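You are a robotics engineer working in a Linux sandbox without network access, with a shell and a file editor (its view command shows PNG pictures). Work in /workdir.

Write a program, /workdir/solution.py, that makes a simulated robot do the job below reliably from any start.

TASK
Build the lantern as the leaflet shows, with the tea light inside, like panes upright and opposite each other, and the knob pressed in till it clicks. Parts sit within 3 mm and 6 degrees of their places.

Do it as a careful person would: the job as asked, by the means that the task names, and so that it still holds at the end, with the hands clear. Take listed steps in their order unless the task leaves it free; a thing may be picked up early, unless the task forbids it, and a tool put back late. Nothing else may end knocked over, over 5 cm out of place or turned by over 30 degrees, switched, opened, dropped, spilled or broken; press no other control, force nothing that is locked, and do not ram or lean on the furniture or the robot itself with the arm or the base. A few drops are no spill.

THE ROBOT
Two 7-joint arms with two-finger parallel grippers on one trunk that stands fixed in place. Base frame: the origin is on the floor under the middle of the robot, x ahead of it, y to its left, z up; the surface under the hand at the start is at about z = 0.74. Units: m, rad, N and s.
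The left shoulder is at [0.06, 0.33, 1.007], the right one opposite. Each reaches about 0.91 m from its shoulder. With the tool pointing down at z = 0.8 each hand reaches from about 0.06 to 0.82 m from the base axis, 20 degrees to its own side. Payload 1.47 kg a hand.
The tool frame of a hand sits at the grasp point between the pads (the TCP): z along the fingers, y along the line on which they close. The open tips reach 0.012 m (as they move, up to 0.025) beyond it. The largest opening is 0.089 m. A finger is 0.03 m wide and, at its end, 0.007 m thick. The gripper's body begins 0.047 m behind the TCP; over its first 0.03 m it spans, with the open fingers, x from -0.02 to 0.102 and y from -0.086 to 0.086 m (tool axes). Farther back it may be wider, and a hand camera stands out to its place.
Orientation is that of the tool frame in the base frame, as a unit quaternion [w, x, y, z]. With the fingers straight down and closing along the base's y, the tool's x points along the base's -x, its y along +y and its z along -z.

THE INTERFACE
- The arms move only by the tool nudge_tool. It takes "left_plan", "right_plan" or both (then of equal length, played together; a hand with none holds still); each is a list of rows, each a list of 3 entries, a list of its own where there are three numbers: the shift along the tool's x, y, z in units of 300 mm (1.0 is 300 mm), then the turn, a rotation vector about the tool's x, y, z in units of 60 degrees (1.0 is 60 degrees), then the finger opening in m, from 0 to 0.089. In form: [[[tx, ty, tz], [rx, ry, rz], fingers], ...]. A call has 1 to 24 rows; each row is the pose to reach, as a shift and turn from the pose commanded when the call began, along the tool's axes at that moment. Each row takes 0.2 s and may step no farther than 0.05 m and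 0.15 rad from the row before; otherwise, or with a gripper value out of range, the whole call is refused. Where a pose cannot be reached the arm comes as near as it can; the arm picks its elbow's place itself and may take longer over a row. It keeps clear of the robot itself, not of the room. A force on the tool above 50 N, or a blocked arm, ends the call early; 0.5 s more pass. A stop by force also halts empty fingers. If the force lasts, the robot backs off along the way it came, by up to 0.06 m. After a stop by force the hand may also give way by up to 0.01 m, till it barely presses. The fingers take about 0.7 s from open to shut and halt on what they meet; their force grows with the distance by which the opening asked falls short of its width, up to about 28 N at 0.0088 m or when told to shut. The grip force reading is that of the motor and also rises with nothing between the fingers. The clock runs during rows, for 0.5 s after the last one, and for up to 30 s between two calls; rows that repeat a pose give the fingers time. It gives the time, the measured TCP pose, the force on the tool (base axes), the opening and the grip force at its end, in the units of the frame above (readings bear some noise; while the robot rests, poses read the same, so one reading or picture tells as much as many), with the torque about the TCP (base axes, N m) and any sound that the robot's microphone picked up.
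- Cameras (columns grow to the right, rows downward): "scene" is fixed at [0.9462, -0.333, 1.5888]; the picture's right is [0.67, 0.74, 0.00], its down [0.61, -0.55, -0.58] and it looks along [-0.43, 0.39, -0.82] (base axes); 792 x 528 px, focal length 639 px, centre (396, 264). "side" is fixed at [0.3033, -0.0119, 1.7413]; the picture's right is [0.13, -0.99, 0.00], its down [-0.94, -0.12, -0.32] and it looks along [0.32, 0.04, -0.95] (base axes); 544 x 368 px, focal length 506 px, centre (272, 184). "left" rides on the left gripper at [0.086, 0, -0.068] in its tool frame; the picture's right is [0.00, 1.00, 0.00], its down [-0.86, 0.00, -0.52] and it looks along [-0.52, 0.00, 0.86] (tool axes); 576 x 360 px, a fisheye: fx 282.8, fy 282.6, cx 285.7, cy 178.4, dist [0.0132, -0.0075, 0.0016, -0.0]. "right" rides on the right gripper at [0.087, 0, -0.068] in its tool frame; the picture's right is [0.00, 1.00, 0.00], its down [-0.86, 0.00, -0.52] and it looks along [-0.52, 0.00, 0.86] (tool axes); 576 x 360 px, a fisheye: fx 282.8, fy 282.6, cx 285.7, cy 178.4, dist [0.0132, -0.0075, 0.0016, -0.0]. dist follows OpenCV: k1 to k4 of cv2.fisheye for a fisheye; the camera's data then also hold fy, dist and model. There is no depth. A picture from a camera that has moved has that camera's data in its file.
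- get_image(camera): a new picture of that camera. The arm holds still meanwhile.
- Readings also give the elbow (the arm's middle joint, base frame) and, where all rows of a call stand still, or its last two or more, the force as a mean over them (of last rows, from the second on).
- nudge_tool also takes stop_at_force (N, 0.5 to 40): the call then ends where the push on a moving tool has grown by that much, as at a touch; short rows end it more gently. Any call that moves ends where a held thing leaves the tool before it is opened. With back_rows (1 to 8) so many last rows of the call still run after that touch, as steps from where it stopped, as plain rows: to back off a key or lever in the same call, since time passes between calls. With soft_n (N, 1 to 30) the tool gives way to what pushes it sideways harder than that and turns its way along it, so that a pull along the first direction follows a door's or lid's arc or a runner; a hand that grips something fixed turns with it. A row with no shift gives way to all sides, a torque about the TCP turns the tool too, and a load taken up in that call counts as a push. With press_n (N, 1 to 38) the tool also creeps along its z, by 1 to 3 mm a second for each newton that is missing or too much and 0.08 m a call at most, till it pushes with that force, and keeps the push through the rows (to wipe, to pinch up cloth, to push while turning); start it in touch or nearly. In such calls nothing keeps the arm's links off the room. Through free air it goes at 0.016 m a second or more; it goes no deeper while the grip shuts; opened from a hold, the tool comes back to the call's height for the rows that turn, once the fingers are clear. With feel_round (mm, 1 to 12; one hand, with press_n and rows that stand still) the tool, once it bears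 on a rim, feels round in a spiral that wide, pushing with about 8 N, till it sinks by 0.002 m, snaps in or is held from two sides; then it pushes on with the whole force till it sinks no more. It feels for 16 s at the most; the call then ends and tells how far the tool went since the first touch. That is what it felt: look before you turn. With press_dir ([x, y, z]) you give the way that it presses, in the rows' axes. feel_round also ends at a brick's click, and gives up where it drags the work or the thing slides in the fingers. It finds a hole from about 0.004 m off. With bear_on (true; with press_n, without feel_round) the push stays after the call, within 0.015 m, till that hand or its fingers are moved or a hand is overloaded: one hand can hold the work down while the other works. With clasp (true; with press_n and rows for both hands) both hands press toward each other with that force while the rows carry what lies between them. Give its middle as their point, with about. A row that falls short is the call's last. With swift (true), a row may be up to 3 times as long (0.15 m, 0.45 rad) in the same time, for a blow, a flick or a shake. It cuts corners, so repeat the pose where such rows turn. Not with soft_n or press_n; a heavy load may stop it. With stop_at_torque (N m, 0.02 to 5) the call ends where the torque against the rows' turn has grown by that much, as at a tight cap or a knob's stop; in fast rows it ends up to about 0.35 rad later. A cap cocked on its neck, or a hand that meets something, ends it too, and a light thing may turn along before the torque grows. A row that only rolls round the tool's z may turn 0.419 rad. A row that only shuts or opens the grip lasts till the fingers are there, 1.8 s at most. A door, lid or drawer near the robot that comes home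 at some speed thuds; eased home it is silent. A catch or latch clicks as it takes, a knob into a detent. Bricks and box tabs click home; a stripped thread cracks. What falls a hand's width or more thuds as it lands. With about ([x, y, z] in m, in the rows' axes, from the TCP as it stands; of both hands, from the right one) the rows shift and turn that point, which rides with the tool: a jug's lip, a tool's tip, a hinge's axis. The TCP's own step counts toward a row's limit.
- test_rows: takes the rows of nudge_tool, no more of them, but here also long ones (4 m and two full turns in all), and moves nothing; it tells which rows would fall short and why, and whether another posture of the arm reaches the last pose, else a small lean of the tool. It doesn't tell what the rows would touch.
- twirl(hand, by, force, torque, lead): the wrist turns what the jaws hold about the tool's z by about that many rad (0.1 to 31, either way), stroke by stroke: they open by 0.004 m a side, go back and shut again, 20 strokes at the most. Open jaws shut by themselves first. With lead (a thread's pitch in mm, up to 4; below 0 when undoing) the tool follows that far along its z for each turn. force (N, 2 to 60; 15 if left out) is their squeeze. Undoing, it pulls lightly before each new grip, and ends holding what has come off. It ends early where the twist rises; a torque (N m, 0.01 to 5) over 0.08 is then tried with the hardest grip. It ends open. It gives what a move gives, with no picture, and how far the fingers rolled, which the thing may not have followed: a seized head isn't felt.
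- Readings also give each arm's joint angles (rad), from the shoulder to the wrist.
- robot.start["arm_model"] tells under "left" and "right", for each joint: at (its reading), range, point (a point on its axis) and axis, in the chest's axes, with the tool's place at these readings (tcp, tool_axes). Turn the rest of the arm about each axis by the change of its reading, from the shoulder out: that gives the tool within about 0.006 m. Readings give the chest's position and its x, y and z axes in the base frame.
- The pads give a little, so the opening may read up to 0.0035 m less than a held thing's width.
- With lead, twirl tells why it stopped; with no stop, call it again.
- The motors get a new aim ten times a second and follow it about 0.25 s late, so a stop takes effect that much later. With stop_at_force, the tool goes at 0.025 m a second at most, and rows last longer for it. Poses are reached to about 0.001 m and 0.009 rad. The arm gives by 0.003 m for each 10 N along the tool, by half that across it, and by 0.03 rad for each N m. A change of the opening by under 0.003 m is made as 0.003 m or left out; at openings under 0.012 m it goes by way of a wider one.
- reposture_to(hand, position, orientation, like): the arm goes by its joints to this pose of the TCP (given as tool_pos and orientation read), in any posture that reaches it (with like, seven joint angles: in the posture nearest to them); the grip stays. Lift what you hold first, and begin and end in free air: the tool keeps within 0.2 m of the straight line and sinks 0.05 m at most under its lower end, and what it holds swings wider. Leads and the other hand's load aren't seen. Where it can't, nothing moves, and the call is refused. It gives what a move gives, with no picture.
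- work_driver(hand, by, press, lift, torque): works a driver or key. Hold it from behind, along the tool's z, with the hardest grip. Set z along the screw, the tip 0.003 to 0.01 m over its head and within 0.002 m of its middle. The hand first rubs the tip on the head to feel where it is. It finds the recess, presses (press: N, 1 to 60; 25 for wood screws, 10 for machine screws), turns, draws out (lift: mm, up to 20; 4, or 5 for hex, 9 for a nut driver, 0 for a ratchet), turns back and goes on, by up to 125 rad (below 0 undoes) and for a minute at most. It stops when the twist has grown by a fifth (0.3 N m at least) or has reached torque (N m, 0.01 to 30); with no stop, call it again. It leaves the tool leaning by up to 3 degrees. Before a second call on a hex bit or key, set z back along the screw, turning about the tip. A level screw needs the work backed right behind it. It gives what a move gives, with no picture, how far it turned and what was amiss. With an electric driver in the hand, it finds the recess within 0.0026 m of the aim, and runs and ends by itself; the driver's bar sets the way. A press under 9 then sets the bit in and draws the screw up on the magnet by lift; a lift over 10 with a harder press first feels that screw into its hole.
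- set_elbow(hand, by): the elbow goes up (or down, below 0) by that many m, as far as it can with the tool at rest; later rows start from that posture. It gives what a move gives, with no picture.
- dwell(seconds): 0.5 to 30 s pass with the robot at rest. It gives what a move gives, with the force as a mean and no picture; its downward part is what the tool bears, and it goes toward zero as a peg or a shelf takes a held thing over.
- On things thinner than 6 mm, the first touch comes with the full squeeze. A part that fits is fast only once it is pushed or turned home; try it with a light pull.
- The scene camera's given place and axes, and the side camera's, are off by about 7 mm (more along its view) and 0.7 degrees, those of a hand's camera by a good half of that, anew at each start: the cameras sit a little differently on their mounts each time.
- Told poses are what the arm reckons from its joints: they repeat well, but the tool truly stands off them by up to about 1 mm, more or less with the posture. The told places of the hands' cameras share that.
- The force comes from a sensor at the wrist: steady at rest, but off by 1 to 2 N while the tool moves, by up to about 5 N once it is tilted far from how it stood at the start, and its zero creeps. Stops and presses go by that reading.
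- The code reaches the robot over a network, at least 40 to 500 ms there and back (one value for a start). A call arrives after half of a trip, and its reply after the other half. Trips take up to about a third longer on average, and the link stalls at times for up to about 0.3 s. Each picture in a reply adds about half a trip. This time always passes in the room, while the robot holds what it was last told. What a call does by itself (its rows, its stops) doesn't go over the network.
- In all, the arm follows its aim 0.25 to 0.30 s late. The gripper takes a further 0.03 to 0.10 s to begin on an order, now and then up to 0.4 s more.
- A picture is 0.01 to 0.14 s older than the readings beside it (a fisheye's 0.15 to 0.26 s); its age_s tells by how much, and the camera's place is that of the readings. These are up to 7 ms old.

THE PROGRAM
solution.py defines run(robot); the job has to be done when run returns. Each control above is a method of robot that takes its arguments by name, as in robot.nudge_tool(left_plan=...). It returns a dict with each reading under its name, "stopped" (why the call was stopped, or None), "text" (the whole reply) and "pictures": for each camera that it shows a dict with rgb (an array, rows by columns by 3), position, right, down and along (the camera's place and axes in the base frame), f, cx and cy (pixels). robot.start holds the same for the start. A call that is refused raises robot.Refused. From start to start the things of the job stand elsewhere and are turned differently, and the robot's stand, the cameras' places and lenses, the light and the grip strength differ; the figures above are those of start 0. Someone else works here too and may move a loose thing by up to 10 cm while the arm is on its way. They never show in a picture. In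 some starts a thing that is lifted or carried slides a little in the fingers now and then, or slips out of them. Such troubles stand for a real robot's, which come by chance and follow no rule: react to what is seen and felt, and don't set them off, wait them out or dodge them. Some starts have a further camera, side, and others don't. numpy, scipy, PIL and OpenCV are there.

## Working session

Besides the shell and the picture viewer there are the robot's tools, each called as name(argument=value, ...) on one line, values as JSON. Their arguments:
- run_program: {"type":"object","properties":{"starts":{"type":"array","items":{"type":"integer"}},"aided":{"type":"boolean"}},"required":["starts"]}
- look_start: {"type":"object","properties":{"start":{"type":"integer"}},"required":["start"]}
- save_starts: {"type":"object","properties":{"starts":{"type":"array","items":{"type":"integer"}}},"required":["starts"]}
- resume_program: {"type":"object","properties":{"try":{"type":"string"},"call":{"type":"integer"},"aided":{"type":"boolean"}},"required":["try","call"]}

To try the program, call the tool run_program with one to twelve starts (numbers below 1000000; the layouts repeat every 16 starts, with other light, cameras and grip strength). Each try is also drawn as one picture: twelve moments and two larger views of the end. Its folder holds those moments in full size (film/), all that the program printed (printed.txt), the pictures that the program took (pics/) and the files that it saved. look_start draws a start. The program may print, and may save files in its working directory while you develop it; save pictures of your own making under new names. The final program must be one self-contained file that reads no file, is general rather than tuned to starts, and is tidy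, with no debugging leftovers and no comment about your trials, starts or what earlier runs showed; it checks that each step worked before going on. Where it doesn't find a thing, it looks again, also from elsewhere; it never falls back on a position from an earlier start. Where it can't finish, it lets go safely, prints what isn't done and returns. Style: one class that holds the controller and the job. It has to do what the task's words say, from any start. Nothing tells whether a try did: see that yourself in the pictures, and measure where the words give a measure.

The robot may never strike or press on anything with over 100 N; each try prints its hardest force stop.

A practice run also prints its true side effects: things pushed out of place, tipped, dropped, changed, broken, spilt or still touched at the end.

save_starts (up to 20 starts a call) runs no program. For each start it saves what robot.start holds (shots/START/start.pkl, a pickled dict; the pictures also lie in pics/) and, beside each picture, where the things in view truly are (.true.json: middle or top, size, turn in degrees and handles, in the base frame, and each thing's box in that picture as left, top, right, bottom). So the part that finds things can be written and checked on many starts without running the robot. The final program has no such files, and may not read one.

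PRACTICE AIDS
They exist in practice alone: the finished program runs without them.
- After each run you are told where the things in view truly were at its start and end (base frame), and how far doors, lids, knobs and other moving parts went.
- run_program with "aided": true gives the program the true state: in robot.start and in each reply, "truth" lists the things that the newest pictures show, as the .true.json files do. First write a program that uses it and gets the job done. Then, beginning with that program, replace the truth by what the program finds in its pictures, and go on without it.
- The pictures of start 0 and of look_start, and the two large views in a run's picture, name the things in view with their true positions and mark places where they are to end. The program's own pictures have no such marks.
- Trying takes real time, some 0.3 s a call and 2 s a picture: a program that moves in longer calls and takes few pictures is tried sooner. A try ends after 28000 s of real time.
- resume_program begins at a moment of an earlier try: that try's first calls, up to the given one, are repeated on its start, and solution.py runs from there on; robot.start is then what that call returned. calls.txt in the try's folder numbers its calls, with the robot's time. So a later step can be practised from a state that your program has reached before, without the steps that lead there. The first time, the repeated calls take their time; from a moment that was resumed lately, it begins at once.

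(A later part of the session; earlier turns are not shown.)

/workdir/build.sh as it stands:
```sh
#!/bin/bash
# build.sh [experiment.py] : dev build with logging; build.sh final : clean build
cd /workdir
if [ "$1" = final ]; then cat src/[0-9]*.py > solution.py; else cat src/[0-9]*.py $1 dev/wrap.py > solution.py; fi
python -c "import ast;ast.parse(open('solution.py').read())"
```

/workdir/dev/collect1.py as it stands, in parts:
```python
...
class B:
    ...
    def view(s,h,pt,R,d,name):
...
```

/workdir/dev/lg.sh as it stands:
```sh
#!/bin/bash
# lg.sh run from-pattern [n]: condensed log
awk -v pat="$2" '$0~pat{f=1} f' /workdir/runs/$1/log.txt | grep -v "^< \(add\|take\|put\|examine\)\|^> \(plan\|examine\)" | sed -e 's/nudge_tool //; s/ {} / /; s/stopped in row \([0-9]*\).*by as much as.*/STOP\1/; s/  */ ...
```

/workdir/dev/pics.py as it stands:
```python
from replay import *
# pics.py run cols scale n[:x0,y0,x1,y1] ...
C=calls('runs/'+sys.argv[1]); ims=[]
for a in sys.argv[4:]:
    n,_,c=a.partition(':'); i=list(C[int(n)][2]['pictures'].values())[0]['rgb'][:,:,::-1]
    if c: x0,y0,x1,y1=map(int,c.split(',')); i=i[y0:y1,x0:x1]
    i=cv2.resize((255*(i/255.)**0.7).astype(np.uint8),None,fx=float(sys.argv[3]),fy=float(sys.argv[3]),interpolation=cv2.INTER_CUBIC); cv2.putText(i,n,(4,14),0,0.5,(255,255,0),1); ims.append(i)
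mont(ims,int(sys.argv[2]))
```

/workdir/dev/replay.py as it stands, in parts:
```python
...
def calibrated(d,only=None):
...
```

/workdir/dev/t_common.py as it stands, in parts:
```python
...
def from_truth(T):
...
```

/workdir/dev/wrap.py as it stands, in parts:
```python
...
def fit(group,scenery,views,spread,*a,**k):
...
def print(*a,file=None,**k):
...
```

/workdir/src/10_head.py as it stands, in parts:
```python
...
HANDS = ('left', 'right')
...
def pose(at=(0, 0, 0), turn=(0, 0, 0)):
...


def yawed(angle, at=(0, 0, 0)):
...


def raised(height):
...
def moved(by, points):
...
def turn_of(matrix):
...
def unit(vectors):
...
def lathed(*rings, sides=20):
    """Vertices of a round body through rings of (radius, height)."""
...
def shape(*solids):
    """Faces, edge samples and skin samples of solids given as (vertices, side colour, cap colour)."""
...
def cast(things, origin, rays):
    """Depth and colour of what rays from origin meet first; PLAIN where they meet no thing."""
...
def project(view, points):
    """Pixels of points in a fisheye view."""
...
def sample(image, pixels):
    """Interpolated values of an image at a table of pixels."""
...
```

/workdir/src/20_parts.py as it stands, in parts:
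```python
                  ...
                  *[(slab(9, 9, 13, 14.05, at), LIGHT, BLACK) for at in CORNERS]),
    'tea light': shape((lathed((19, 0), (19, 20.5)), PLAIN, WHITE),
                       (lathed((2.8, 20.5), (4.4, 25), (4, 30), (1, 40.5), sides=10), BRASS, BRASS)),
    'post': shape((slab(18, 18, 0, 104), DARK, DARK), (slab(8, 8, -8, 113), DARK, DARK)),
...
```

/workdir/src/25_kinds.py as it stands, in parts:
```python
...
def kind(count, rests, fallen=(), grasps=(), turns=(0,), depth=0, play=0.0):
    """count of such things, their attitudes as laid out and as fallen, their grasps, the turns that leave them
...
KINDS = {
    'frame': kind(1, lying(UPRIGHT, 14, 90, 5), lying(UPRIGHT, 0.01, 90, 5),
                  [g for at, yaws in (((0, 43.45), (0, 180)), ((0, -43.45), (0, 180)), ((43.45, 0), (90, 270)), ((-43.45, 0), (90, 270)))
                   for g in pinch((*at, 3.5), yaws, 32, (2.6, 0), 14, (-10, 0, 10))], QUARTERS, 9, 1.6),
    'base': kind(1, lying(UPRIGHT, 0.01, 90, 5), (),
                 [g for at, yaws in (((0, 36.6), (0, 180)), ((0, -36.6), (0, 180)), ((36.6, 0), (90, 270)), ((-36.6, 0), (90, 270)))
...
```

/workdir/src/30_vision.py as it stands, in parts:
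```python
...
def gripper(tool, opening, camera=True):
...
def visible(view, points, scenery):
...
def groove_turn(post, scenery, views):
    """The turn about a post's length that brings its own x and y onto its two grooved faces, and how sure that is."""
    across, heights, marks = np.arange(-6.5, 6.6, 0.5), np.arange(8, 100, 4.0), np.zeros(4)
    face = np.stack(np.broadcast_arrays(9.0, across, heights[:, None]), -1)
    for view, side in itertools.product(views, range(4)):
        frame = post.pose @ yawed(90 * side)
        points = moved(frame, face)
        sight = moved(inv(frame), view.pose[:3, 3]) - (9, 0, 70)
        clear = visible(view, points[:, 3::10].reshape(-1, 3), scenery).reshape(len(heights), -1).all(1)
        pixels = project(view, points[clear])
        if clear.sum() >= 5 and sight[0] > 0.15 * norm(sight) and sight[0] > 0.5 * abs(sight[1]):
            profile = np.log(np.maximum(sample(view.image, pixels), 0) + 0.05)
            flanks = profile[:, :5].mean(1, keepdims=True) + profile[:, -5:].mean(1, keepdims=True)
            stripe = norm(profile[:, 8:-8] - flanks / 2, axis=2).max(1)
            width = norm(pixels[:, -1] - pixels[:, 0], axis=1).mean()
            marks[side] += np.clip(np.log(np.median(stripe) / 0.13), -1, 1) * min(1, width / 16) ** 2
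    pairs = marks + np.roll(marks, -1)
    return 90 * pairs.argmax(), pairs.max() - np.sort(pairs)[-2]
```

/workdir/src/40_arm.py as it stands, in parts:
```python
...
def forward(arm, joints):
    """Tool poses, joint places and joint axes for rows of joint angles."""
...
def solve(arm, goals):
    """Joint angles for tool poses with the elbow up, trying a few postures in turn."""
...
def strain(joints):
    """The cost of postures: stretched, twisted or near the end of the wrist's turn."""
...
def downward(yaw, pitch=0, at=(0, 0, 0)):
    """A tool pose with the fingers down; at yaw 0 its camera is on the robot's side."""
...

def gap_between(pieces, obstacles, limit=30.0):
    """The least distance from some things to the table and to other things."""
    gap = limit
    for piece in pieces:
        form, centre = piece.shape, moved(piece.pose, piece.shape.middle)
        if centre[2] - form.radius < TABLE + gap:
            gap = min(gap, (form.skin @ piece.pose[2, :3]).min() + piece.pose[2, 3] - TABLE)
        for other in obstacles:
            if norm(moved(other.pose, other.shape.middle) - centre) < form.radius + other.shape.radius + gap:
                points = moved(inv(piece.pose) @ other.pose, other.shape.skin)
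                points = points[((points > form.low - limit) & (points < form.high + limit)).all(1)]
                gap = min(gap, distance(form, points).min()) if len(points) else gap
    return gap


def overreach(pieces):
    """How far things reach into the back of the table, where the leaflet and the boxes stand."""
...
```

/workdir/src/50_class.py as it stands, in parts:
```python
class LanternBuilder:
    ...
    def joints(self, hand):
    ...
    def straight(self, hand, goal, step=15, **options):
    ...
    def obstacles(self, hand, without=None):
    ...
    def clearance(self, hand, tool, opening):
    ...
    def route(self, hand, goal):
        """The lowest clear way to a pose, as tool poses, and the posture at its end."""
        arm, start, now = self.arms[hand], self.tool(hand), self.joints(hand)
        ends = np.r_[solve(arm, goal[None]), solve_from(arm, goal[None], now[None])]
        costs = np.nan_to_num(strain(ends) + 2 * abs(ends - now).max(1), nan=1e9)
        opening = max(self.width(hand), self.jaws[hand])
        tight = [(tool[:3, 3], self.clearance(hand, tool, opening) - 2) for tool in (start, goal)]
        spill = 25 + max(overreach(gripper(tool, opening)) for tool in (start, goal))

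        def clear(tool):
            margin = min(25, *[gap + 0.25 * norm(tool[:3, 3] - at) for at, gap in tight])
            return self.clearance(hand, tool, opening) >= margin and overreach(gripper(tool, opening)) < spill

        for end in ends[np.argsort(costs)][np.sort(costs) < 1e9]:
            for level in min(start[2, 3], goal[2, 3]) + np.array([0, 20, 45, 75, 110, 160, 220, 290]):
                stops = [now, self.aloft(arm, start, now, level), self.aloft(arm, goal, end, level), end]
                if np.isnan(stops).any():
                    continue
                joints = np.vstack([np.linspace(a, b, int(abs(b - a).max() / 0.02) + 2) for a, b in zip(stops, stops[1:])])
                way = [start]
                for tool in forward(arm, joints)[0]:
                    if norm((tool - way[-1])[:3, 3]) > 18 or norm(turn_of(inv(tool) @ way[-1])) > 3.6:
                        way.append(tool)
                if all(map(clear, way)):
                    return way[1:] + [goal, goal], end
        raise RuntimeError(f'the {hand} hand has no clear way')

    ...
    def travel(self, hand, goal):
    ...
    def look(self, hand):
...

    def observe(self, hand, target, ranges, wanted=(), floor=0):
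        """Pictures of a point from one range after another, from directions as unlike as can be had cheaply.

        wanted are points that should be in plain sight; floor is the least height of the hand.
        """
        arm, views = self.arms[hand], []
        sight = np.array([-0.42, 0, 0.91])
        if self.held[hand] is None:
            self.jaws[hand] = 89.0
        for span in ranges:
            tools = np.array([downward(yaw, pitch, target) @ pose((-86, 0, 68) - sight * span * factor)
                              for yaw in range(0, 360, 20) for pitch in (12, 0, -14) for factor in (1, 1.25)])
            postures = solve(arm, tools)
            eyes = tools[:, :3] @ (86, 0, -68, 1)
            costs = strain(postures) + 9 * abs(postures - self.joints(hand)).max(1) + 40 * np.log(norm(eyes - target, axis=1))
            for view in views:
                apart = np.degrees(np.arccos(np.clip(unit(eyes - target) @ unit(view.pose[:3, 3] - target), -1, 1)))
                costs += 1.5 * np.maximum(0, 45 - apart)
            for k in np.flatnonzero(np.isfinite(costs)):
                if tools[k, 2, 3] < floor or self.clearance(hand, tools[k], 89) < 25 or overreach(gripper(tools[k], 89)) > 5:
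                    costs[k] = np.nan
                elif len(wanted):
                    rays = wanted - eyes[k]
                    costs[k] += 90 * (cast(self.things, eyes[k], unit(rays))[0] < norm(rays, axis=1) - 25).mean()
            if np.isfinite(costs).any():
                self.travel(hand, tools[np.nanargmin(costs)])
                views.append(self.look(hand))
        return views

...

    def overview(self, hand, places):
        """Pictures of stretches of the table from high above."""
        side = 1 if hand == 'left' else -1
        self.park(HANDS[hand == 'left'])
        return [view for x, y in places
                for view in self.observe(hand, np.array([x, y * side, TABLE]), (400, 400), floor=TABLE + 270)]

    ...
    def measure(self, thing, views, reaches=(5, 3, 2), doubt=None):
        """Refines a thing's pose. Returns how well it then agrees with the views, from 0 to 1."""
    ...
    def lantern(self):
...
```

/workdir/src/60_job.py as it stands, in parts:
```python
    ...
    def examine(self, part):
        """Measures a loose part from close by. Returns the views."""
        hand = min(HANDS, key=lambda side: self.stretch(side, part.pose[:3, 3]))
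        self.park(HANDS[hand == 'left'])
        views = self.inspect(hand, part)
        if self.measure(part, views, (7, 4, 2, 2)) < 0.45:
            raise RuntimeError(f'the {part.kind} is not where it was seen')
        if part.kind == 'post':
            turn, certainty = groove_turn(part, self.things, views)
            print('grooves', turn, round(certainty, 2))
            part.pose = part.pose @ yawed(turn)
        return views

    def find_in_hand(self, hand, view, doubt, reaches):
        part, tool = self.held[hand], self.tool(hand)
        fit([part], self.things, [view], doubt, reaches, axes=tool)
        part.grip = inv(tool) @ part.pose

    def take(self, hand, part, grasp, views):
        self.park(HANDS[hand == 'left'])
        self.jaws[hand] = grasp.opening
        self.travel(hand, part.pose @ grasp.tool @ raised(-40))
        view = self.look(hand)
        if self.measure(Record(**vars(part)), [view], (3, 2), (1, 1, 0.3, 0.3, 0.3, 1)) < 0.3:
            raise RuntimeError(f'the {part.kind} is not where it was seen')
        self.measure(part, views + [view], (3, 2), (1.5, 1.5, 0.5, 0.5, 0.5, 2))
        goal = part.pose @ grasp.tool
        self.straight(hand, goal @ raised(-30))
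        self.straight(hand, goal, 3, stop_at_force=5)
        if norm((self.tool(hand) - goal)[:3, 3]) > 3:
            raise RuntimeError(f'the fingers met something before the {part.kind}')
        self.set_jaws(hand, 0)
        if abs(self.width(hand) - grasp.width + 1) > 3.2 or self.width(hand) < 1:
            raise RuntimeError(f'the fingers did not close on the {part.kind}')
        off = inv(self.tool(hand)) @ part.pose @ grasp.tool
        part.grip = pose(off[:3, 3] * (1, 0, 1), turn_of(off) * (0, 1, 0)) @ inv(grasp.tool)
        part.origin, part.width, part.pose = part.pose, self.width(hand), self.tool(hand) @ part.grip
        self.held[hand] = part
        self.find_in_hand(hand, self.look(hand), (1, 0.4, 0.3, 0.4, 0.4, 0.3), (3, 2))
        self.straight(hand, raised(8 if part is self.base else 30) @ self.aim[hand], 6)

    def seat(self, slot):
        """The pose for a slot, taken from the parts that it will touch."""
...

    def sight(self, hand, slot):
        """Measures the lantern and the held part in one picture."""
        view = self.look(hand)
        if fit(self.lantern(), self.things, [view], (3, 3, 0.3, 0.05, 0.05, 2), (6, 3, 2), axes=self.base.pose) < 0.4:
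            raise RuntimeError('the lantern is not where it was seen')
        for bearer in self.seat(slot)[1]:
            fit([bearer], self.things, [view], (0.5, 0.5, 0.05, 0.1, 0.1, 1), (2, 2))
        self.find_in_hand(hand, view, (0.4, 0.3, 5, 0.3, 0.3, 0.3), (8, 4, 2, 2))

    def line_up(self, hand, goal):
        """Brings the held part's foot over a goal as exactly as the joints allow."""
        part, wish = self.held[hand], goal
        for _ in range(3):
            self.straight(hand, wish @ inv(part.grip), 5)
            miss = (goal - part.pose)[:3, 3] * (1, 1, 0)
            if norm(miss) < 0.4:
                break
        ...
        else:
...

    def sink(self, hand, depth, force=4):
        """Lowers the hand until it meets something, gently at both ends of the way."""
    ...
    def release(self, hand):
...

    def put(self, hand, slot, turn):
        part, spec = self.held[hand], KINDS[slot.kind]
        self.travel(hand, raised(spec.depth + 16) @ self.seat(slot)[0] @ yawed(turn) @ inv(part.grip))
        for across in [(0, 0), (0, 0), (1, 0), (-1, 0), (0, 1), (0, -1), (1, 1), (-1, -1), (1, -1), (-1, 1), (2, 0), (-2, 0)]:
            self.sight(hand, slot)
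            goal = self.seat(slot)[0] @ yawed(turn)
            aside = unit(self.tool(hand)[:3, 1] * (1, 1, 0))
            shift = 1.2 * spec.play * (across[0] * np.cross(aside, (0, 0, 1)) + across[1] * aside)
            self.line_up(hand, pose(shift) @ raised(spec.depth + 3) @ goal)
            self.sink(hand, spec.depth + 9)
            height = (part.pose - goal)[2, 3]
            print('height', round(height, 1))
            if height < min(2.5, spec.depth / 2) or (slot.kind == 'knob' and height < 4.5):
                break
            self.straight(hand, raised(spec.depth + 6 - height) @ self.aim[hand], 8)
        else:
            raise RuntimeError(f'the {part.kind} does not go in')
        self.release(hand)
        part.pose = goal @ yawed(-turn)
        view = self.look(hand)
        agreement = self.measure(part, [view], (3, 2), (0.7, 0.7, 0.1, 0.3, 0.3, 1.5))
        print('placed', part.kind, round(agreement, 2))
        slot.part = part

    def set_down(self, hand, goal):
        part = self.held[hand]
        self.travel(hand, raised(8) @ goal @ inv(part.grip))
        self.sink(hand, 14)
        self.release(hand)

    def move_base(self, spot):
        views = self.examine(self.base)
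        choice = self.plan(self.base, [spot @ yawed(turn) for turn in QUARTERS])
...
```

View /workdir/view/a.png

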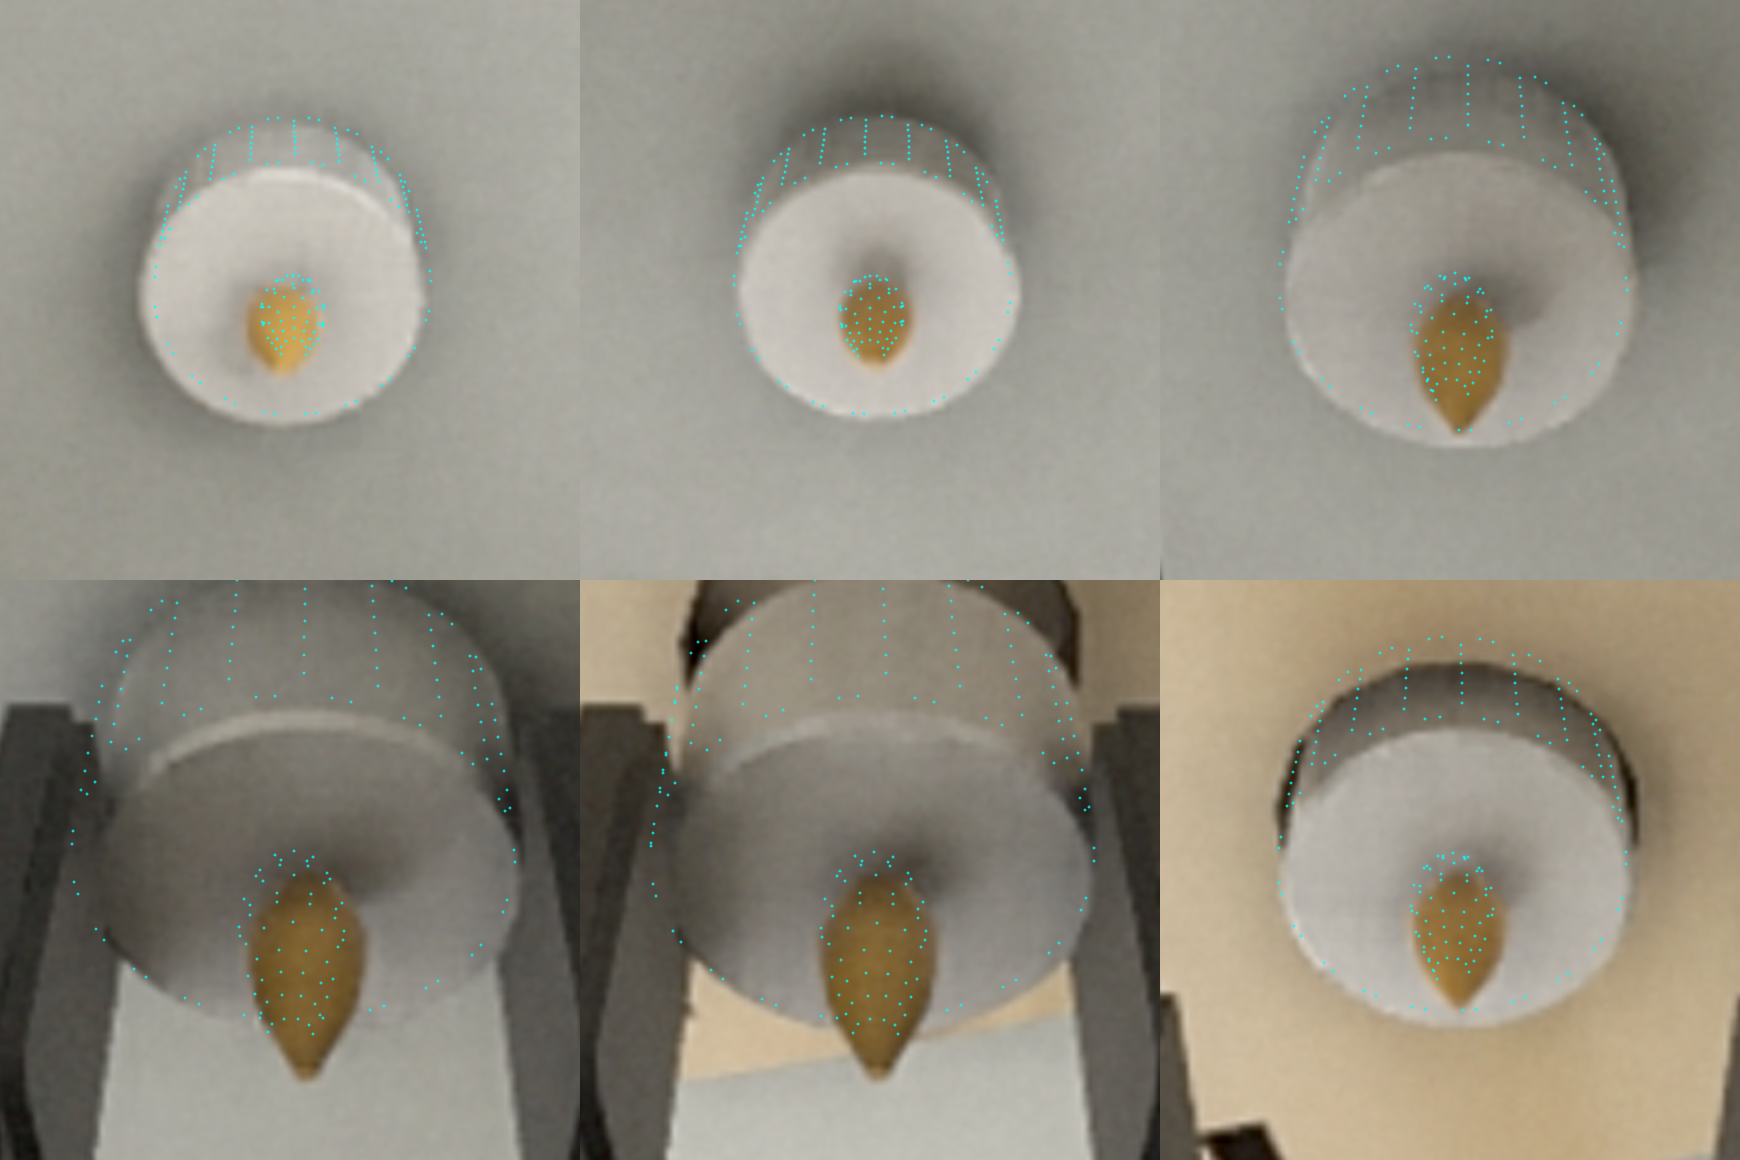

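```bash
cd /workdir; python - <<'EOF'
p='src/20_parts.py'; s=open(p).read()
s=s.replace("lathed((19, 0), (19, 20.5))","lathed((18.7, 0), (18.7, 22.3))").replace("lathed((2.8, 20.5), (4.4, 25), (4, 30), (1, 40.5), sides=10)","lathed((2.5, 22.3), (4.5, 27.5), (4, 32), (0.8, 41.5), sides=10)")
open(p,'w').write(s)
EOF
cat > dev/t6.py <<'EOF'
from replay import *
b,V=calibrated('runs/010_start3',(93,95,113,115,137,140,167,170))
def marks(post,scenery,view):
    across, heights = np.arange(-6.5, 6.6, 0.5), np.arange(8, 100, 4.0); out=[]
    face = np.stack(np.broadcast_arrays(9.0, across, heights[:, None]), -1)
    for side in range(4):
        frame = post.pose @ yawed(90 * side); points = moved(frame, face)
        sight = moved(inv(frame), view.pose[:3, 3]) - (9, 0, 70)
        clear = visible(view, points[:, 3::10].reshape(-1, 3), scenery).reshape(len(heights), -1).all(1)
        pixels = project(view, points[clear])
        if clear.sum() >= 5 and sight[0] > 0.03 * norm(sight):
            profile = np.log(np.maximum(sample(view.image, pixels), 0) + 0.05)
            flanks = profile[:, :5].mean(1, keepdims=True) + profile[:, -5:].mean(1, keepdims=True)
            stripe = norm(profile[:, 8:-8] - flanks / 2, axis=2).max(1)
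            m=np.median(profile-flanks/2,0); 
            width = norm(pixels[:, -1] - pixels[:, 0], axis=1).mean()
            out.append(f"{'G' if side<2 else 'p'} s={unit(sight).round(2)} w={width:.0f} n={clear.sum()} st={np.median(stripe):.2f} m={norm(m[8:-8],axis=1).max():.2f}")
    return out
L=list(V.values())
for k in range(0,8,2):
    vs=L[k:k+2]; T=from_truth(vs[0].truth+vs[1].truth)
    for t in T:
        if t.kind=='post' and t.pose[1,3]>300:
            q=fit([t],T,vs,(2,2,1,.3,.3,4),(4,2,2))
            for v in vs:
                for o in marks(t,T,v): print(v.n,t.pose[:2,3].round(),o)
EOF
python dev/t6.py | sort -k4,4 -s | cut -c1-110
```

```text
93 [630. 500.] G s=[0.48 0.43 0.77] w=18 n=23 st=1.42 m=1.35
93 [630. 500.] G s=[ 0.37 -0.52  0.76] w=17 n=23 st=2.72 m=2.59
95 [630. 500.] G s=[ 0.47 -0.45  0.76] w=18 n=23 st=2.47 m=2.42
93 [656. 455.] G s=[ 0.31 -0.7   0.65] w=13 n=23 st=2.16 m=2.16
93 [682. 409.] G s=[0.77 0.3  0.56] w=14 n=23 st=1.96 m=1.87
93 [682. 409.] G s=[ 0.26 -0.79  0.55] w=9 n=23 st=1.41 m=1.27
95 [682. 409.] G s=[ 0.77 -0.33  0.56] w=14 n=23 st=1.73 m=1.64
93 [708. 365.] G s=[ 0.22 -0.86  0.47] w=7 n=11 st=0.87 m=0.76
113 [656. 455.] G s=[ 0.16 -0.63  0.76] w=16 n=23 st=1.45 m=1.27
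113 [682. 410.] G s=[0.74 0.17 0.64] w=19 n=5 st=1.21 m=1.16
113 [682. 410.] G s=[ 0.13 -0.77  0.63] w=11 n=23 st=0.52 m=0.37
115 [682. 410.] G s=[ 0.5  -0.54  0.68] w=15 n=23 st=2.49 m=2.46
113 [708. 364.] G s=[ 0.11 -0.84  0.53] w=8 n=23 st=0.33 m=0.24
137 [682. 410.] G s=[0.59 0.23 0.77] w=20 n=23 st=0.98 m=0.85
137 [682. 410.] G s=[ 0.17 -0.63  0.76] w=16 n=23 st=1.33 m=1.23
137 [708. 365.] G s=[ 0.13 -0.77  0.63] w=11 n=23 st=0.62 m=0.47
167 [708. 365.] G s=[0.37 0.53 0.77] w=17 n=23 st=2.07 m=2.02
167 [708. 365.] G s=[ 0.48 -0.42  0.77] w=18 n=23 st=1.78 m=1.72
170 [708. 365.] G s=[0.18 0.4  0.9 ] w=18 n=23 st=2.51 m=2.37
95 [630. 500.] p s=[0.39 0.52 0.76] w=17 n=23 st=0.11 m=0.05
93 [656. 455.] p s=[0.66 0.36 0.66] w=16 n=23 st=0.12 m=0.06
95 [656. 455.] p s=[0.34 0.69 0.64] w=13 n=23 st=0.13 m=0.05
95 [656. 455.] p s=[ 0.65 -0.38  0.65] w=16 n=23 st=0.17 m=0.07
95 [682. 409.] p s=[0.28 0.79 0.55] w=9 n=23 st=0.08 m=0.03
95 [708. 365.] p s=[0.24 0.85 0.46] w=7 n=10 st=0.18 m=0.15
113 [656. 455.] p s=[0.59 0.22 0.77] w=20 n=23 st=0.12 m=0.05
115 [656. 455.] p s=[0.56 0.33 0.76] w=19 n=23 st=0.11 m=0.05
115 [656. 455.] p s=[ 0.28 -0.6   0.75] w=16 n=23 st=0.10 m=0.06
115 [682. 410.] p s=[0.49 0.55 0.68] w=15 n=23 st=0.12 m=0.07
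115 [708. 364.] p s=[0.42 0.7  0.58] w=11 n=19 st=0.14 m=0.11
115 [708. 364.] p s=[ 0.66 -0.47  0.59] w=14 n=20 st=0.16 m=0.13
140 [682. 410.] p s=[0.03 0.44 0.9 ] w=18 n=23 st=0.20 m=0.12
140 [682. 410.] p s=[ 0.4  -0.08  0.91] w=20 n=23 st=0.12 m=0.04
137 [708. 365.] p s=[0.74 0.18 0.64] w=19 n=5 st=0.14 m=0.15
140 [708. 365.] p s=[0.39 0.21 0.9 ] w=19 n=23 st=0.13 m=0.04
140 [708. 365.] p s=[ 0.15 -0.44  0.89] w=18 n=23 st=0.09 m=0.04
170 [708. 365.] p s=[ 0.35 -0.23  0.91] w=19 n=23 st=0.11 m=0.04
```

```bash
cd /workdir; python - <<'EOF'
p='src/30_vision.py'; s=open(p).read()
old=s[s.index("        if clear.sum() >= 5 and sight[0]"):s.index("    pairs = marks")]
new='''        if clear.sum() >= 8 and sight[0] > 0.15 * norm(sight):
            profile = np.log(np.maximum(sample(view.image, pixels), 0) + 0.05)
            flanks = profile[:, :5].mean(1, keepdims=True) + profile[:, -5:].mean(1, keepdims=True)
            stripe = norm(np.median(profile[:, 8:-8] - flanks / 2, 0), axis=1).max()
            width = norm(pixels[:, -1] - pixels[:, 0], axis=1).mean()
            marks[side] += np.clip(np.log(stripe / 0.25 + 1e-3), -1, 1) * min(1, width / 16) ** 2
'''
s=s.replace(old,new); open(p,'w').write(s)

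p='src/50_class.py'; s=open(p).read()
old=s[s.index("                way = [start]\n"):s.index("        raise RuntimeError(f'the {hand} hand has no clear way')")]
new='''                way = forward(arm, joints)[0]
                if all(map(clear, thinned(way, 24, 6))):
                    return thinned(way, 45, 8) + [goal, goal], end
'''
s=s.replace(old,new)
s=s.replace("int(abs(b - a).max() / 0.02) + 2","int(abs(b - a).max() / 0.01) + 2")
old=s[s.index("    def observe(self"):s.index("    def overview")]
new='''    def vantage(self, hand, target, span, pitches=(12, 0, -14), views=(), wanted=(), across=(0, 0, 0), floor=0):
        """A tool pose from which the camera sees a point from about a range, or None.

        It looks from other sides than the views did, and square to the direction across. The wanted
        points are in plain sight, and the hand is no lower than floor.
        """
        tools = np.array([downward(yaw, pitch, target) @ pose((-86, 0, 68) - np.array([-0.42, 0, 0.91]) * span * factor)
                          for yaw in range(0, 360, 20) for pitch in pitches for factor in (1, 1.25)])
        postures, eyes = solve(self.arms[hand], tools), tools[:, :3] @ (86, 0, -68, 1)
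        costs = strain(postures) + 9 * abs(postures - self.joints(hand)).max(1) + 40 * np.log(norm(eyes - target, axis=1))
        costs += 90 * (unit((eyes - target) * (1, 1, 0)) @ across) ** 2
        for view in views:
            apart = np.degrees(np.arccos(np.clip(unit(eyes - target) @ unit(view.pose[:3, 3] - target), -1, 1)))
            costs += 1.5 * np.maximum(0, 45 - apart)
        for k in np.flatnonzero(np.isfinite(costs)):
            if tools[k, 2, 3] < floor or self.clearance(hand, tools[k], 89) < 30 or overreach(gripper(tools[k], 89)) > 5:
                costs[k] = np.nan
            elif len(wanted):
                rays = wanted - eyes[k]
                costs[k] += 90 * (cast(self.obstacles(hand), eyes[k], unit(rays))[0] < norm(rays, axis=1) - 25).mean()
        return tools[np.nanargmin(costs)] if np.isfinite(costs).any() else None

    def observe(self, hand, target, spans, views=(), **wishes):
        """The given views and new pictures of a point, from one range after another."""
        views, self.jaws[hand] = list(views), 89.0
        for span in spans:
            tool = self.vantage(hand, target, span, views=views, **wishes)
            if tool is not None:
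                self.travel(hand, tool)
                views.append(self.look(hand))
        return views

    def inspect(self, hand, thing, spans=(190, 190), views=()):
        return self.observe(hand, moved(thing.pose, thing.shape.middle), spans, views,
                            wanted=moved(thing.pose, thing.shape.skin[:25]),
                            across=0.7 * thing.pose[:3, 0] * thing.kind.endswith('pane'))

'''
s=s.replace(old,new); open(p,'w').write(s)

p='src/40_arm.py'; s=open(p).read()
s=s.replace("def gap_between(",'''def thinned(way, shift, turn):
    """Poses picked from a dense way, with steps up to the given sizes, and shorter ones near its ends."""
    left = np.cumsum(np.r_[0, norm(np.diff(way[::-1, :3, 3], axis=0), axis=1)])[::-1]
    picked = [way[0]]
    for before, tool, rest in zip(way, way[1:], left[1:]):
        longest = min(shift, 12 + 0.4 * min(rest, left[0] - rest))
        if norm((tool - picked[-1])[:3, 3]) > longest or norm(turn_of(inv(tool) @ picked[-1])) > turn:
            picked.append(before)
    return picked[1:] + [way[-1]]


def gap_between(''')
open(p,'w').write(s)

p='src/60_job.py'; s=open(p).read()
old=s[s.index("        if part.kind == 'post':\n            turn, cert"):s.index("    def take(")]
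new='''        if part.kind == 'post':
            while groove_turn(part, self.things, views)[1] < 0.7 and len(views) < 5:
                views = self.inspect(hand, part, (190,), views)
                self.measure(part, views)
            turn, certainty = groove_turn(part, self.things, views)
            print('grooves', turn, round(certainty, 2))
            part.pose = part.pose @ yawed(turn)
        return views

'''
s=s.replace(old,new)
s=s.replace("        self.find_in_hand(hand, self.look(hand), (1, 0.4, 0.3, 0.4, 0.4, 0.3), (3, 2))\n","")
old=s[s.index("    def sight("):s.index("    def line_up")]
new='''    def watch(self, hand, slot):
        """Brings the free hand to where its camera sees a held part and its slot from the side."""
        helper, part = HANDS[hand == 'left'], self.held[hand]
        foot = np.argsort(part.shape.skin[:100, 2])[:25]
        self.jaws[helper] = 89.0
        tool = self.vantage(helper, part.pose[:3, 3], 235, (-16, -26, -36), across=np.cross(self.tool(hand)[:3, 1], (0, 0, 1)),
                            wanted=moved(part.pose, part.shape.skin[foot]))
        if tool is None:
            raise RuntimeError(f'the {helper} camera gets no view of the lantern')
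        self.travel(helper, tool)

    def sight(self, hand):
        """Pictures from both hands. The lantern is measured in the first one; the second is made to agree with it."""
        own, side = self.look(hand), self.look(HANDS[hand == 'left'])
        fit(self.lantern(), self.things, [own], (2, 2, 0.2, 0.05, 0.05, 1.5), (6, 3, 2), axes=self.base.pose)
        before = self.base.pose
        agreement = fit(self.lantern(), self.things, [side], (3, 3, 1.5, 0.3, 0.3, 1.5), (8, 4, 2, 2), axes=before)
        back = before @ inv(self.base.pose)
        for thing in self.lantern() + [side]:
            thing.pose = back @ thing.pose
        if agreement < 0.4:
            raise RuntimeError('the lantern is not where it was seen')
        return [own, side]

'''
s=s.replace(old,new)
old=s[s.index("    def put("):s.index("    def set_down")]
new='''    def put(self, hand, slot, turn):
        part, spec = self.held[hand], KINDS[slot.kind]
        self.travel(hand, raised(spec.depth + 14) @ self.seat(slot)[0] @ yawed(turn) @ inv(part.grip))
        self.watch(hand, slot)
        for across in [(0, 0), (0, 0), (0, 1), (0, -1), (1, 0), (-1, 0), (1, 1), (-1, -1), (1, -1), (-1, 1)]:
            views = self.sight(hand)
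            for bearer in self.seat(slot)[1]:
                fit([bearer], self.things, views, (0.5, 0.5, 0.1, 0.3, 0.3, 1), (3, 2), axes=bearer.pose)
            fit([part], self.things, views, (2, 0.4, 5, 0.4, 1.5, 0.4), (10, 5, 2, 2), axes=self.tool(hand))
            part.grip = inv(self.tool(hand)) @ part.pose
            goal = self.seat(slot)[0] @ yawed(turn)
            aside = unit(self.tool(hand)[:3, 1] * (1, 1, 0))
            shift = spec.play * (across[0] * np.cross(aside, (0, 0, 1)) + across[1] * aside)
            self.line_up(hand, pose(shift) @ raised(spec.depth + 3) @ goal)
            short = 8 if slot.kind.endswith('pane') else 0
            self.sink(hand, spec.depth + (3 - short if short else 8))
            height = (part.pose - goal)[2, 3] - short
            print('height', round(height, 1))
            if height < min(4, spec.depth / 2) or (slot.kind == 'knob' and height < 4.5):
                break
            self.straight(hand, raised(spec.depth + 6 - height - short) @ self.aim[hand], 8)
        else:
            raise RuntimeError(f'the {part.kind} does not go in')
        self.release(hand)
        part.pose, slot.part = goal @ yawed(-turn), None
        views = self.sight(hand)
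        part.pose = self.seat(slot)[0]
        agreement = self.measure(part, views, (5, 3, 2), (1, 1, 2, 1, 1, 1.5))
        print('placed', part.kind, round(agreement, 2), (inv(self.base.pose @ slot.pose) @ part.pose)[:3, 3].round(1))
        slot.part = part

'''
s=s.replace(old,new)
open(p,'w').write(s)
EOF
./build.sh
```

```text
(no output)
```

run_program(starts=[3,10], aided=true)

```text
start 3: the program crashed; ended at 439 s after 197 calls; force stops 0; side effects: lantern post is still touched; picture: runs/011_start3/film.png
truly, at the start (base frame, m): lantern base middle [0.479, -0.047, 0.747], turned -71.0 degrees; grooved post middle [0.629, 0.499, 0.808], turned 120.0 degrees; grooved post middle [0.655, 0.454, 0.808], turned -150.0 degrees; grooved post middle [0.681, 0.409, 0.808], turned 120.0 degrees; grooved post middle [0.707, 0.364, 0.808], turned -150.0 degrees; battery tea light middle [0.588, 0.17, 0.76], turned -65.0 degrees; red star pane middle [0.702, 0.006, 0.797], turned -22.0 degrees; green tree pane middle [0.664, -0.086, 0.797], turned -22.0 degrees; red star pane middle [0.683, -0.04, 0.797], turned -22.0 degrees; green tree pane middle [0.645, -0.132, 0.797], turned -22.0 degrees; top frame middle [0.46, 0.453, 0.757], turned -111.0 degrees; lantern roof middle [0.46, 0.137, 0.76], turned 45.0 degrees; brass knob middle [0.53, 0.283, 0.747], turned 160.0 degrees; pane block middle [0.674, -0.062, 0.751], turned -112.0 degrees; frame rest middle [0.46, 0.453, 0.747], turned -111.0 degrees
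truly, at the end (base frame, m): lantern base middle [0.479, -0.047, 0.747], turned -71.0 degrees; grooved post middle [0.532, -0.073, 0.806], turned 109.0 degrees; grooved post middle [0.505, 0.007, 0.806], turned -160.0 degrees; grooved post middle [0.453, -0.1, 0.806], turned 19.0 degrees; grooved post middle [0.426, -0.02, 0.826], turned -72.0 degrees; battery tea light middle [0.478, -0.047, 0.765], turned -95.0 degrees; red star pane middle [0.702, 0.006, 0.797], turned -22.0 degrees; green tree pane middle [0.664, -0.086, 0.797], turned -22.0 degrees; red star pane middle [0.683, -0.04, 0.797], turned -22.0 degrees; green tree pane middle [0.645, -0.132, 0.797], turned -22.0 degrees; top frame middle [0.46, 0.453, 0.757], turned -111.0 degrees; lantern roof middle [0.46, 0.137, 0.76], turned 45.0 degrees; brass knob middle [0.53, 0.283, 0.747], turned 160.0 degrees; pane block middle [0.674, -0.062, 0.751], turned -112.0 degrees
height 5.4
height 1.6
placed tea light 0.86 [-0.7  0.1 -1.9]
grooves 90 0.9
height 1.1
placed post 0.9 [-0.1  0.7  0.7]
grooves 180 2.0
height 7.4
height 6.7
height 7.8
height 0.4
placed post 0.91 [-0.2 -0.6  0.6]
grooves 90 1.94
height 1.0
placed post 0.96 [-0.1 -0.1  0.8]
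grooves 180 1.0
Traceback (most recent call last):
  File "solution.py", line 1190, in run
    t=_tm.time(); r=_Rec(robot); _run(r); print('real',round(_tm.time()-t),'cpu',round(_tm.process_time()))
                                 ~~~~^^^
  File "solution.py", line 1139, in run
    LanternBuilder(robot).build()
    ~~~~~~~~~~~~~~~~~~~~~~~~~~~^^
  File "solution.py", line 1132, in build
    self.add(slot.kind)
    ~~~~~~~~^^^^^^^^^^^
  File "solution.py", line 1184, in g
    r=f(self,*a,**k)
  File "solution.py", line 1106, in add
    self.put(choice.hand, *ways[choice.goal])
    ~~~~~~~~^^^^^^^^^^^^^^^^^^^^^^^^^^^^^^^^^
  File "solution.py", line 1184, in g
    r=f(self,*a,**k)
  File "solution.py", line 1054, in put
    self.watch(hand, slot)
    ~~~~~~~~~~^^^^^^^^^^^^
  File "solution.py", line 1011, in watch
    self.travel(helper, tool)
    ~~~~~~~~~~~^^^^^^^^^^^^^^
  File "solution.py", line 724, in travel
    way, posture = self.route(hand, goal)
                   ~~~~~~~~~~^^^^^^^^^^^^
  File "solution.py", line 712, in route
    raise RuntimeError(f'the {hand} hand has no clear way')
RuntimeError: the right hand has no clear way

start 10: the program crashed; ended at 331 s after 136 calls; force stops 0; side effects: lantern post is still touched; picture: runs/011_start10/film.png
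truly, at the start (base frame, m): lantern base middle [0.701, -0.018, 0.747], turned 11.0 degrees; grooved post middle [0.686, 0.357, 0.808], turned 85.0 degrees; grooved post middle [0.681, 0.306, 0.808], turned 175.0 degrees; grooved post middle [0.677, 0.254, 0.808], turned 85.0 degrees; grooved post middle [0.672, 0.202, 0.808], turned 175.0 degrees; battery tea light middle [0.521, 0.084, 0.76], turned -157.0 degrees; red star pane middle [0.584, -0.146, 0.797], turned 21.0 degrees; green tree pane middle [0.62, -0.239, 0.797], turned 21.0 degrees; red star pane middle [0.602, -0.193, 0.797], turned 21.0 degrees; green tree pane middle [0.638, -0.286, 0.797], turned 21.0 degrees; top frame middle [0.523, 0.309, 0.757], turned -101.0 degrees; lantern roof middle [0.557, -0.013, 0.76], turned -53.0 degrees; brass knob middle [0.565, 0.173, 0.747], turned 116.0 degrees; pane block middle [0.611, -0.215, 0.751], turned -69.0 degrees
truly, at the end (base frame, m): lantern base middle [0.454, -0.107, 0.747], turned -52.0 degrees; grooved post middle [0.686, 0.357, 0.808], turned 85.0 degrees; grooved post middle [0.513, -0.115, 0.828], turned 128.0 degrees; grooved post middle [0.447, -0.166, 0.806], turned 39.0 degrees; grooved post middle [0.671, 0.202, 0.808], turned 175.0 degrees; battery tea light middle [0.454, -0.107, 0.765], turned 162.0 degrees; red star pane middle [0.584, -0.146, 0.797], turned 21.0 degrees; green tree pane middle [0.62, -0.239, 0.797], turned 21.0 degrees; red star pane middle [0.602, -0.193, 0.797], turned 21.0 degrees; green tree pane middle [0.638, -0.286, 0.797], turned 21.0 degrees; top frame middle [0.523, 0.309, 0.757], turned -101.0 degrees; lantern roof middle [0.557, -0.013, 0.76], turned -53.0 degrees; brass knob middle [0.565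, 0.173, 0.747], turned 116.0 degrees; pane block middle [0.611, -0.215, 0.751], turned -69.0 degrees; post block middle [0.676, 0.254, 0.748], turned -95.0 degrees; frame rest middle [0.523, 0.309, 0.747], turned -101.0 degrees
height 0.2
placed tea light 0.78 [ 0.1 -0.4 -0.9]
grooves 0 1.0
height 0.7
placed post 0.92 [ 0.4 -0.3  1.2]
grooves 90 2.0
Traceback (most recent call last):
  File "solution.py", line 1190, in run
    t=_tm.time(); r=_Rec(robot); _run(r); print('real',round(_tm.time()-t),'cpu',round(_tm.process_time()))
                                 ~~~~^^^
  File "solution.py", line 1139, in run
    LanternBuilder(robot).build()
    ~~~~~~~~~~~~~~~~~~~~~~~~~~~^^
  File "solution.py", line 1132, in build
    self.add(slot.kind)
    ~~~~~~~~^^^^^^^^^^^
  File "solution.py", line 1184, in g
    r=f(self,*a,**k)
  File "solution.py", line 1106, in add
    self.put(choice.hand, *ways[choice.goal])
    ~~~~~~~~^^^^^^^^^^^^^^^^^^^^^^^^^^^^^^^^^
  File "solution.py", line 1184, in g
    r=f(self,*a,**k)
  File "solution.py", line 1054, in put
    self.watch(hand, slot)
    ~~~~~~~~~~^^^^^^^^^^^^
  File "solution.py", line 1011, in watch
    self.travel(helper, tool)
    ~~~~~~~~~~~^^^^^^^^^^^^^^
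  File "solution.py", line 724, in travel
    way, posture = self.route(hand, goal)
                   ~~~~~~~~~~^^^^^^^^^^^^
  File "solution.py", line 712, in route
    raise RuntimeError(f'the {hand} hand has no clear way')
RuntimeError: the right hand has no clear way
```

```bash
cd /workdir; dev/lg.sh 011_start3 "grooves 180 2.0" 62 | grep -v "n=[23] p="; python dev/pics.py 011_start3 3 1.05 $(grep -A1 "pic left" runs/011_start3/log.txt | grep "pic right" | sed 's/#\([0-9]*\).*/\1/' | sed -n '1p;4p;6p;7p;9p;11p')
```

```text
grooves 180 2.0
< plan 0.8s ('left', 1, np.int64(1), 0)
> take ['left', 'post']
#113 t=275.1 left n=9 p=[654.8 453.4 895.9] w=33.5 F=[0.4, 0.4, 0.4] 
#114 pic left
 fit post v=1 q=0.85 at [655.69 454.4 756.32] moved [0.36 0.1 0.01] turned [-0.16 -0.32 -0.] ERR [0.17 0.31 0.81] yaw 0.8 tilt 0.6/0
 fit post v=3 q=0.81 at [655.38 454.16 756.44] moved [0.04 -0.15 0.14] turned [-0.2 -0.08 0.93] ERR [0.08 0.1 0.94] yaw 1.7 tilt 0.3/0
#116 t=280.1 left n=11 {'stop_at_force': 5} p=[654.6 454.1 856.1] w=33.5 F=[0.1, 0.0, 0.3] 
#118 t=284.2 left n=7 p=[654.6 453.6 886.2] w=18.5 F=[0.4, -0.1, 0.1] 
> put ['left', 'post']
#119 t=290.2 left n=24 p=[507.4 6.8 877.5] w=17.9 F=[0.2, 0.0, 0.1] 
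#120 t=295.2 right n=18 p=[580.4 -121.6 915.5] w=88.9 F=[-0.9, -0.6, -0.1] 
#121 pic left
#122 pic right
 fit base+ v=1 q=0.90 at [480.62 -47.16 740.15] moved [0.18 0.09 0.19] turned [0.03 0.04 -0.24] ERR [1.61 -0.13 0.17] yaw 0.0 tilt 0.2/0
 fit base+ v=1 q=0.92 at [480.12 -46.42 739.59] moved [-0.5 0.74 -0.55] turned [0.23 0.11 0.84] ERR [1.12 0.58 -0.38] yaw 0.9 tilt 0.0/0
 fit post v=2 q=0.81 at [507.64 7.16 777.02] moved [0.07 0.89 -0.42] turned [-0.27 0.41 -0.27] ERR [0.92 0.63 0.52] yaw -0.8 tilt 0.6/0
#123 t=298.2 left n=4 p=[506.3 5.5 866.3] w=17.9 F=[0.4, 0.1, 0.5] 
#130 t=308.6 left n=13 {'stop_at_force': 4} p=[506.2 4.7 862.] w=17.9 F=[0.4, 0.2, 0.6] STOP6
height 7.4
#132 pic left
#133 pic right
 fit base+ v=1 q=0.90 at [480.36 -47.34 740.11] moved [-0.26 -0.18 -0.04] turned [0.02 -0. 0.05] ERR [1.35 -0.32 0.14] yaw 0.1 tilt 0.2/0
 fit base+ v=1 q=0.92 at [480.24 -46.47 739.65] moved [-0.12 0.87 -0.46] turned [0.23 0.14 0.78] ERR [1.24 0.52 -0.32] yaw 0.9 tilt 0.0/0
 fit post v=2 q=0.80 at [506.72 5.37 768.41] moved [-0.32 0.08 0.29] turned [0.24 -0.18 -0.1] ERR [0.42 0.54 -0.09] yaw -0.8 tilt 0.4/0
#141 t=323.1 left n=13 {'stop_at_force': 4} p=[506. 6. 861.] w=17.9 F=[0.3, 0.6, 0.5] STOP7
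height 6.7
#143 pic left
#144 pic right
 fit base+ v=1 q=0.89 at [480.74 -47.22 740.03] moved [0.38 0.12 -0.08] turned [0.02 -0.01 -0.1] ERR [1.72 -0.2 0.06] yaw -0.0 tilt 0.2/0
 fit base+ v=1 q=0.92 at [480.21 -46.61 739.59] moved [-0.53 0.61 -0.44] turned [0.2 0.15 0.84] ERR [1.21 0.39 -0.39] yaw 0.8 tilt 0.0/0
 fit post v=2 q=0.80 at [506.23 6.57 767.45] moved [0.97 0.27 -0.55] turned [0.08 -0.26 -0.22] ERR [0.2 0.86 -0.05] yaw -1.1 tilt 0.3/0
#152 t=337.2 left n=13 {'stop_at_force': 4} p=[506.6 3.7 862.6] w=17.9 F=[0.5, 0.4, -0.1] STOP5
height 7.8
#154 pic left
#155 pic right
 fit base+ v=1 q=0.89 at [480.7 -47.42 740.03] moved [-0.04 -0.19 -0.] turned [0.02 -0.01 -0.02] ERR [1.68 -0.4 0.05] yaw -0.0 tilt 0.2/0
```

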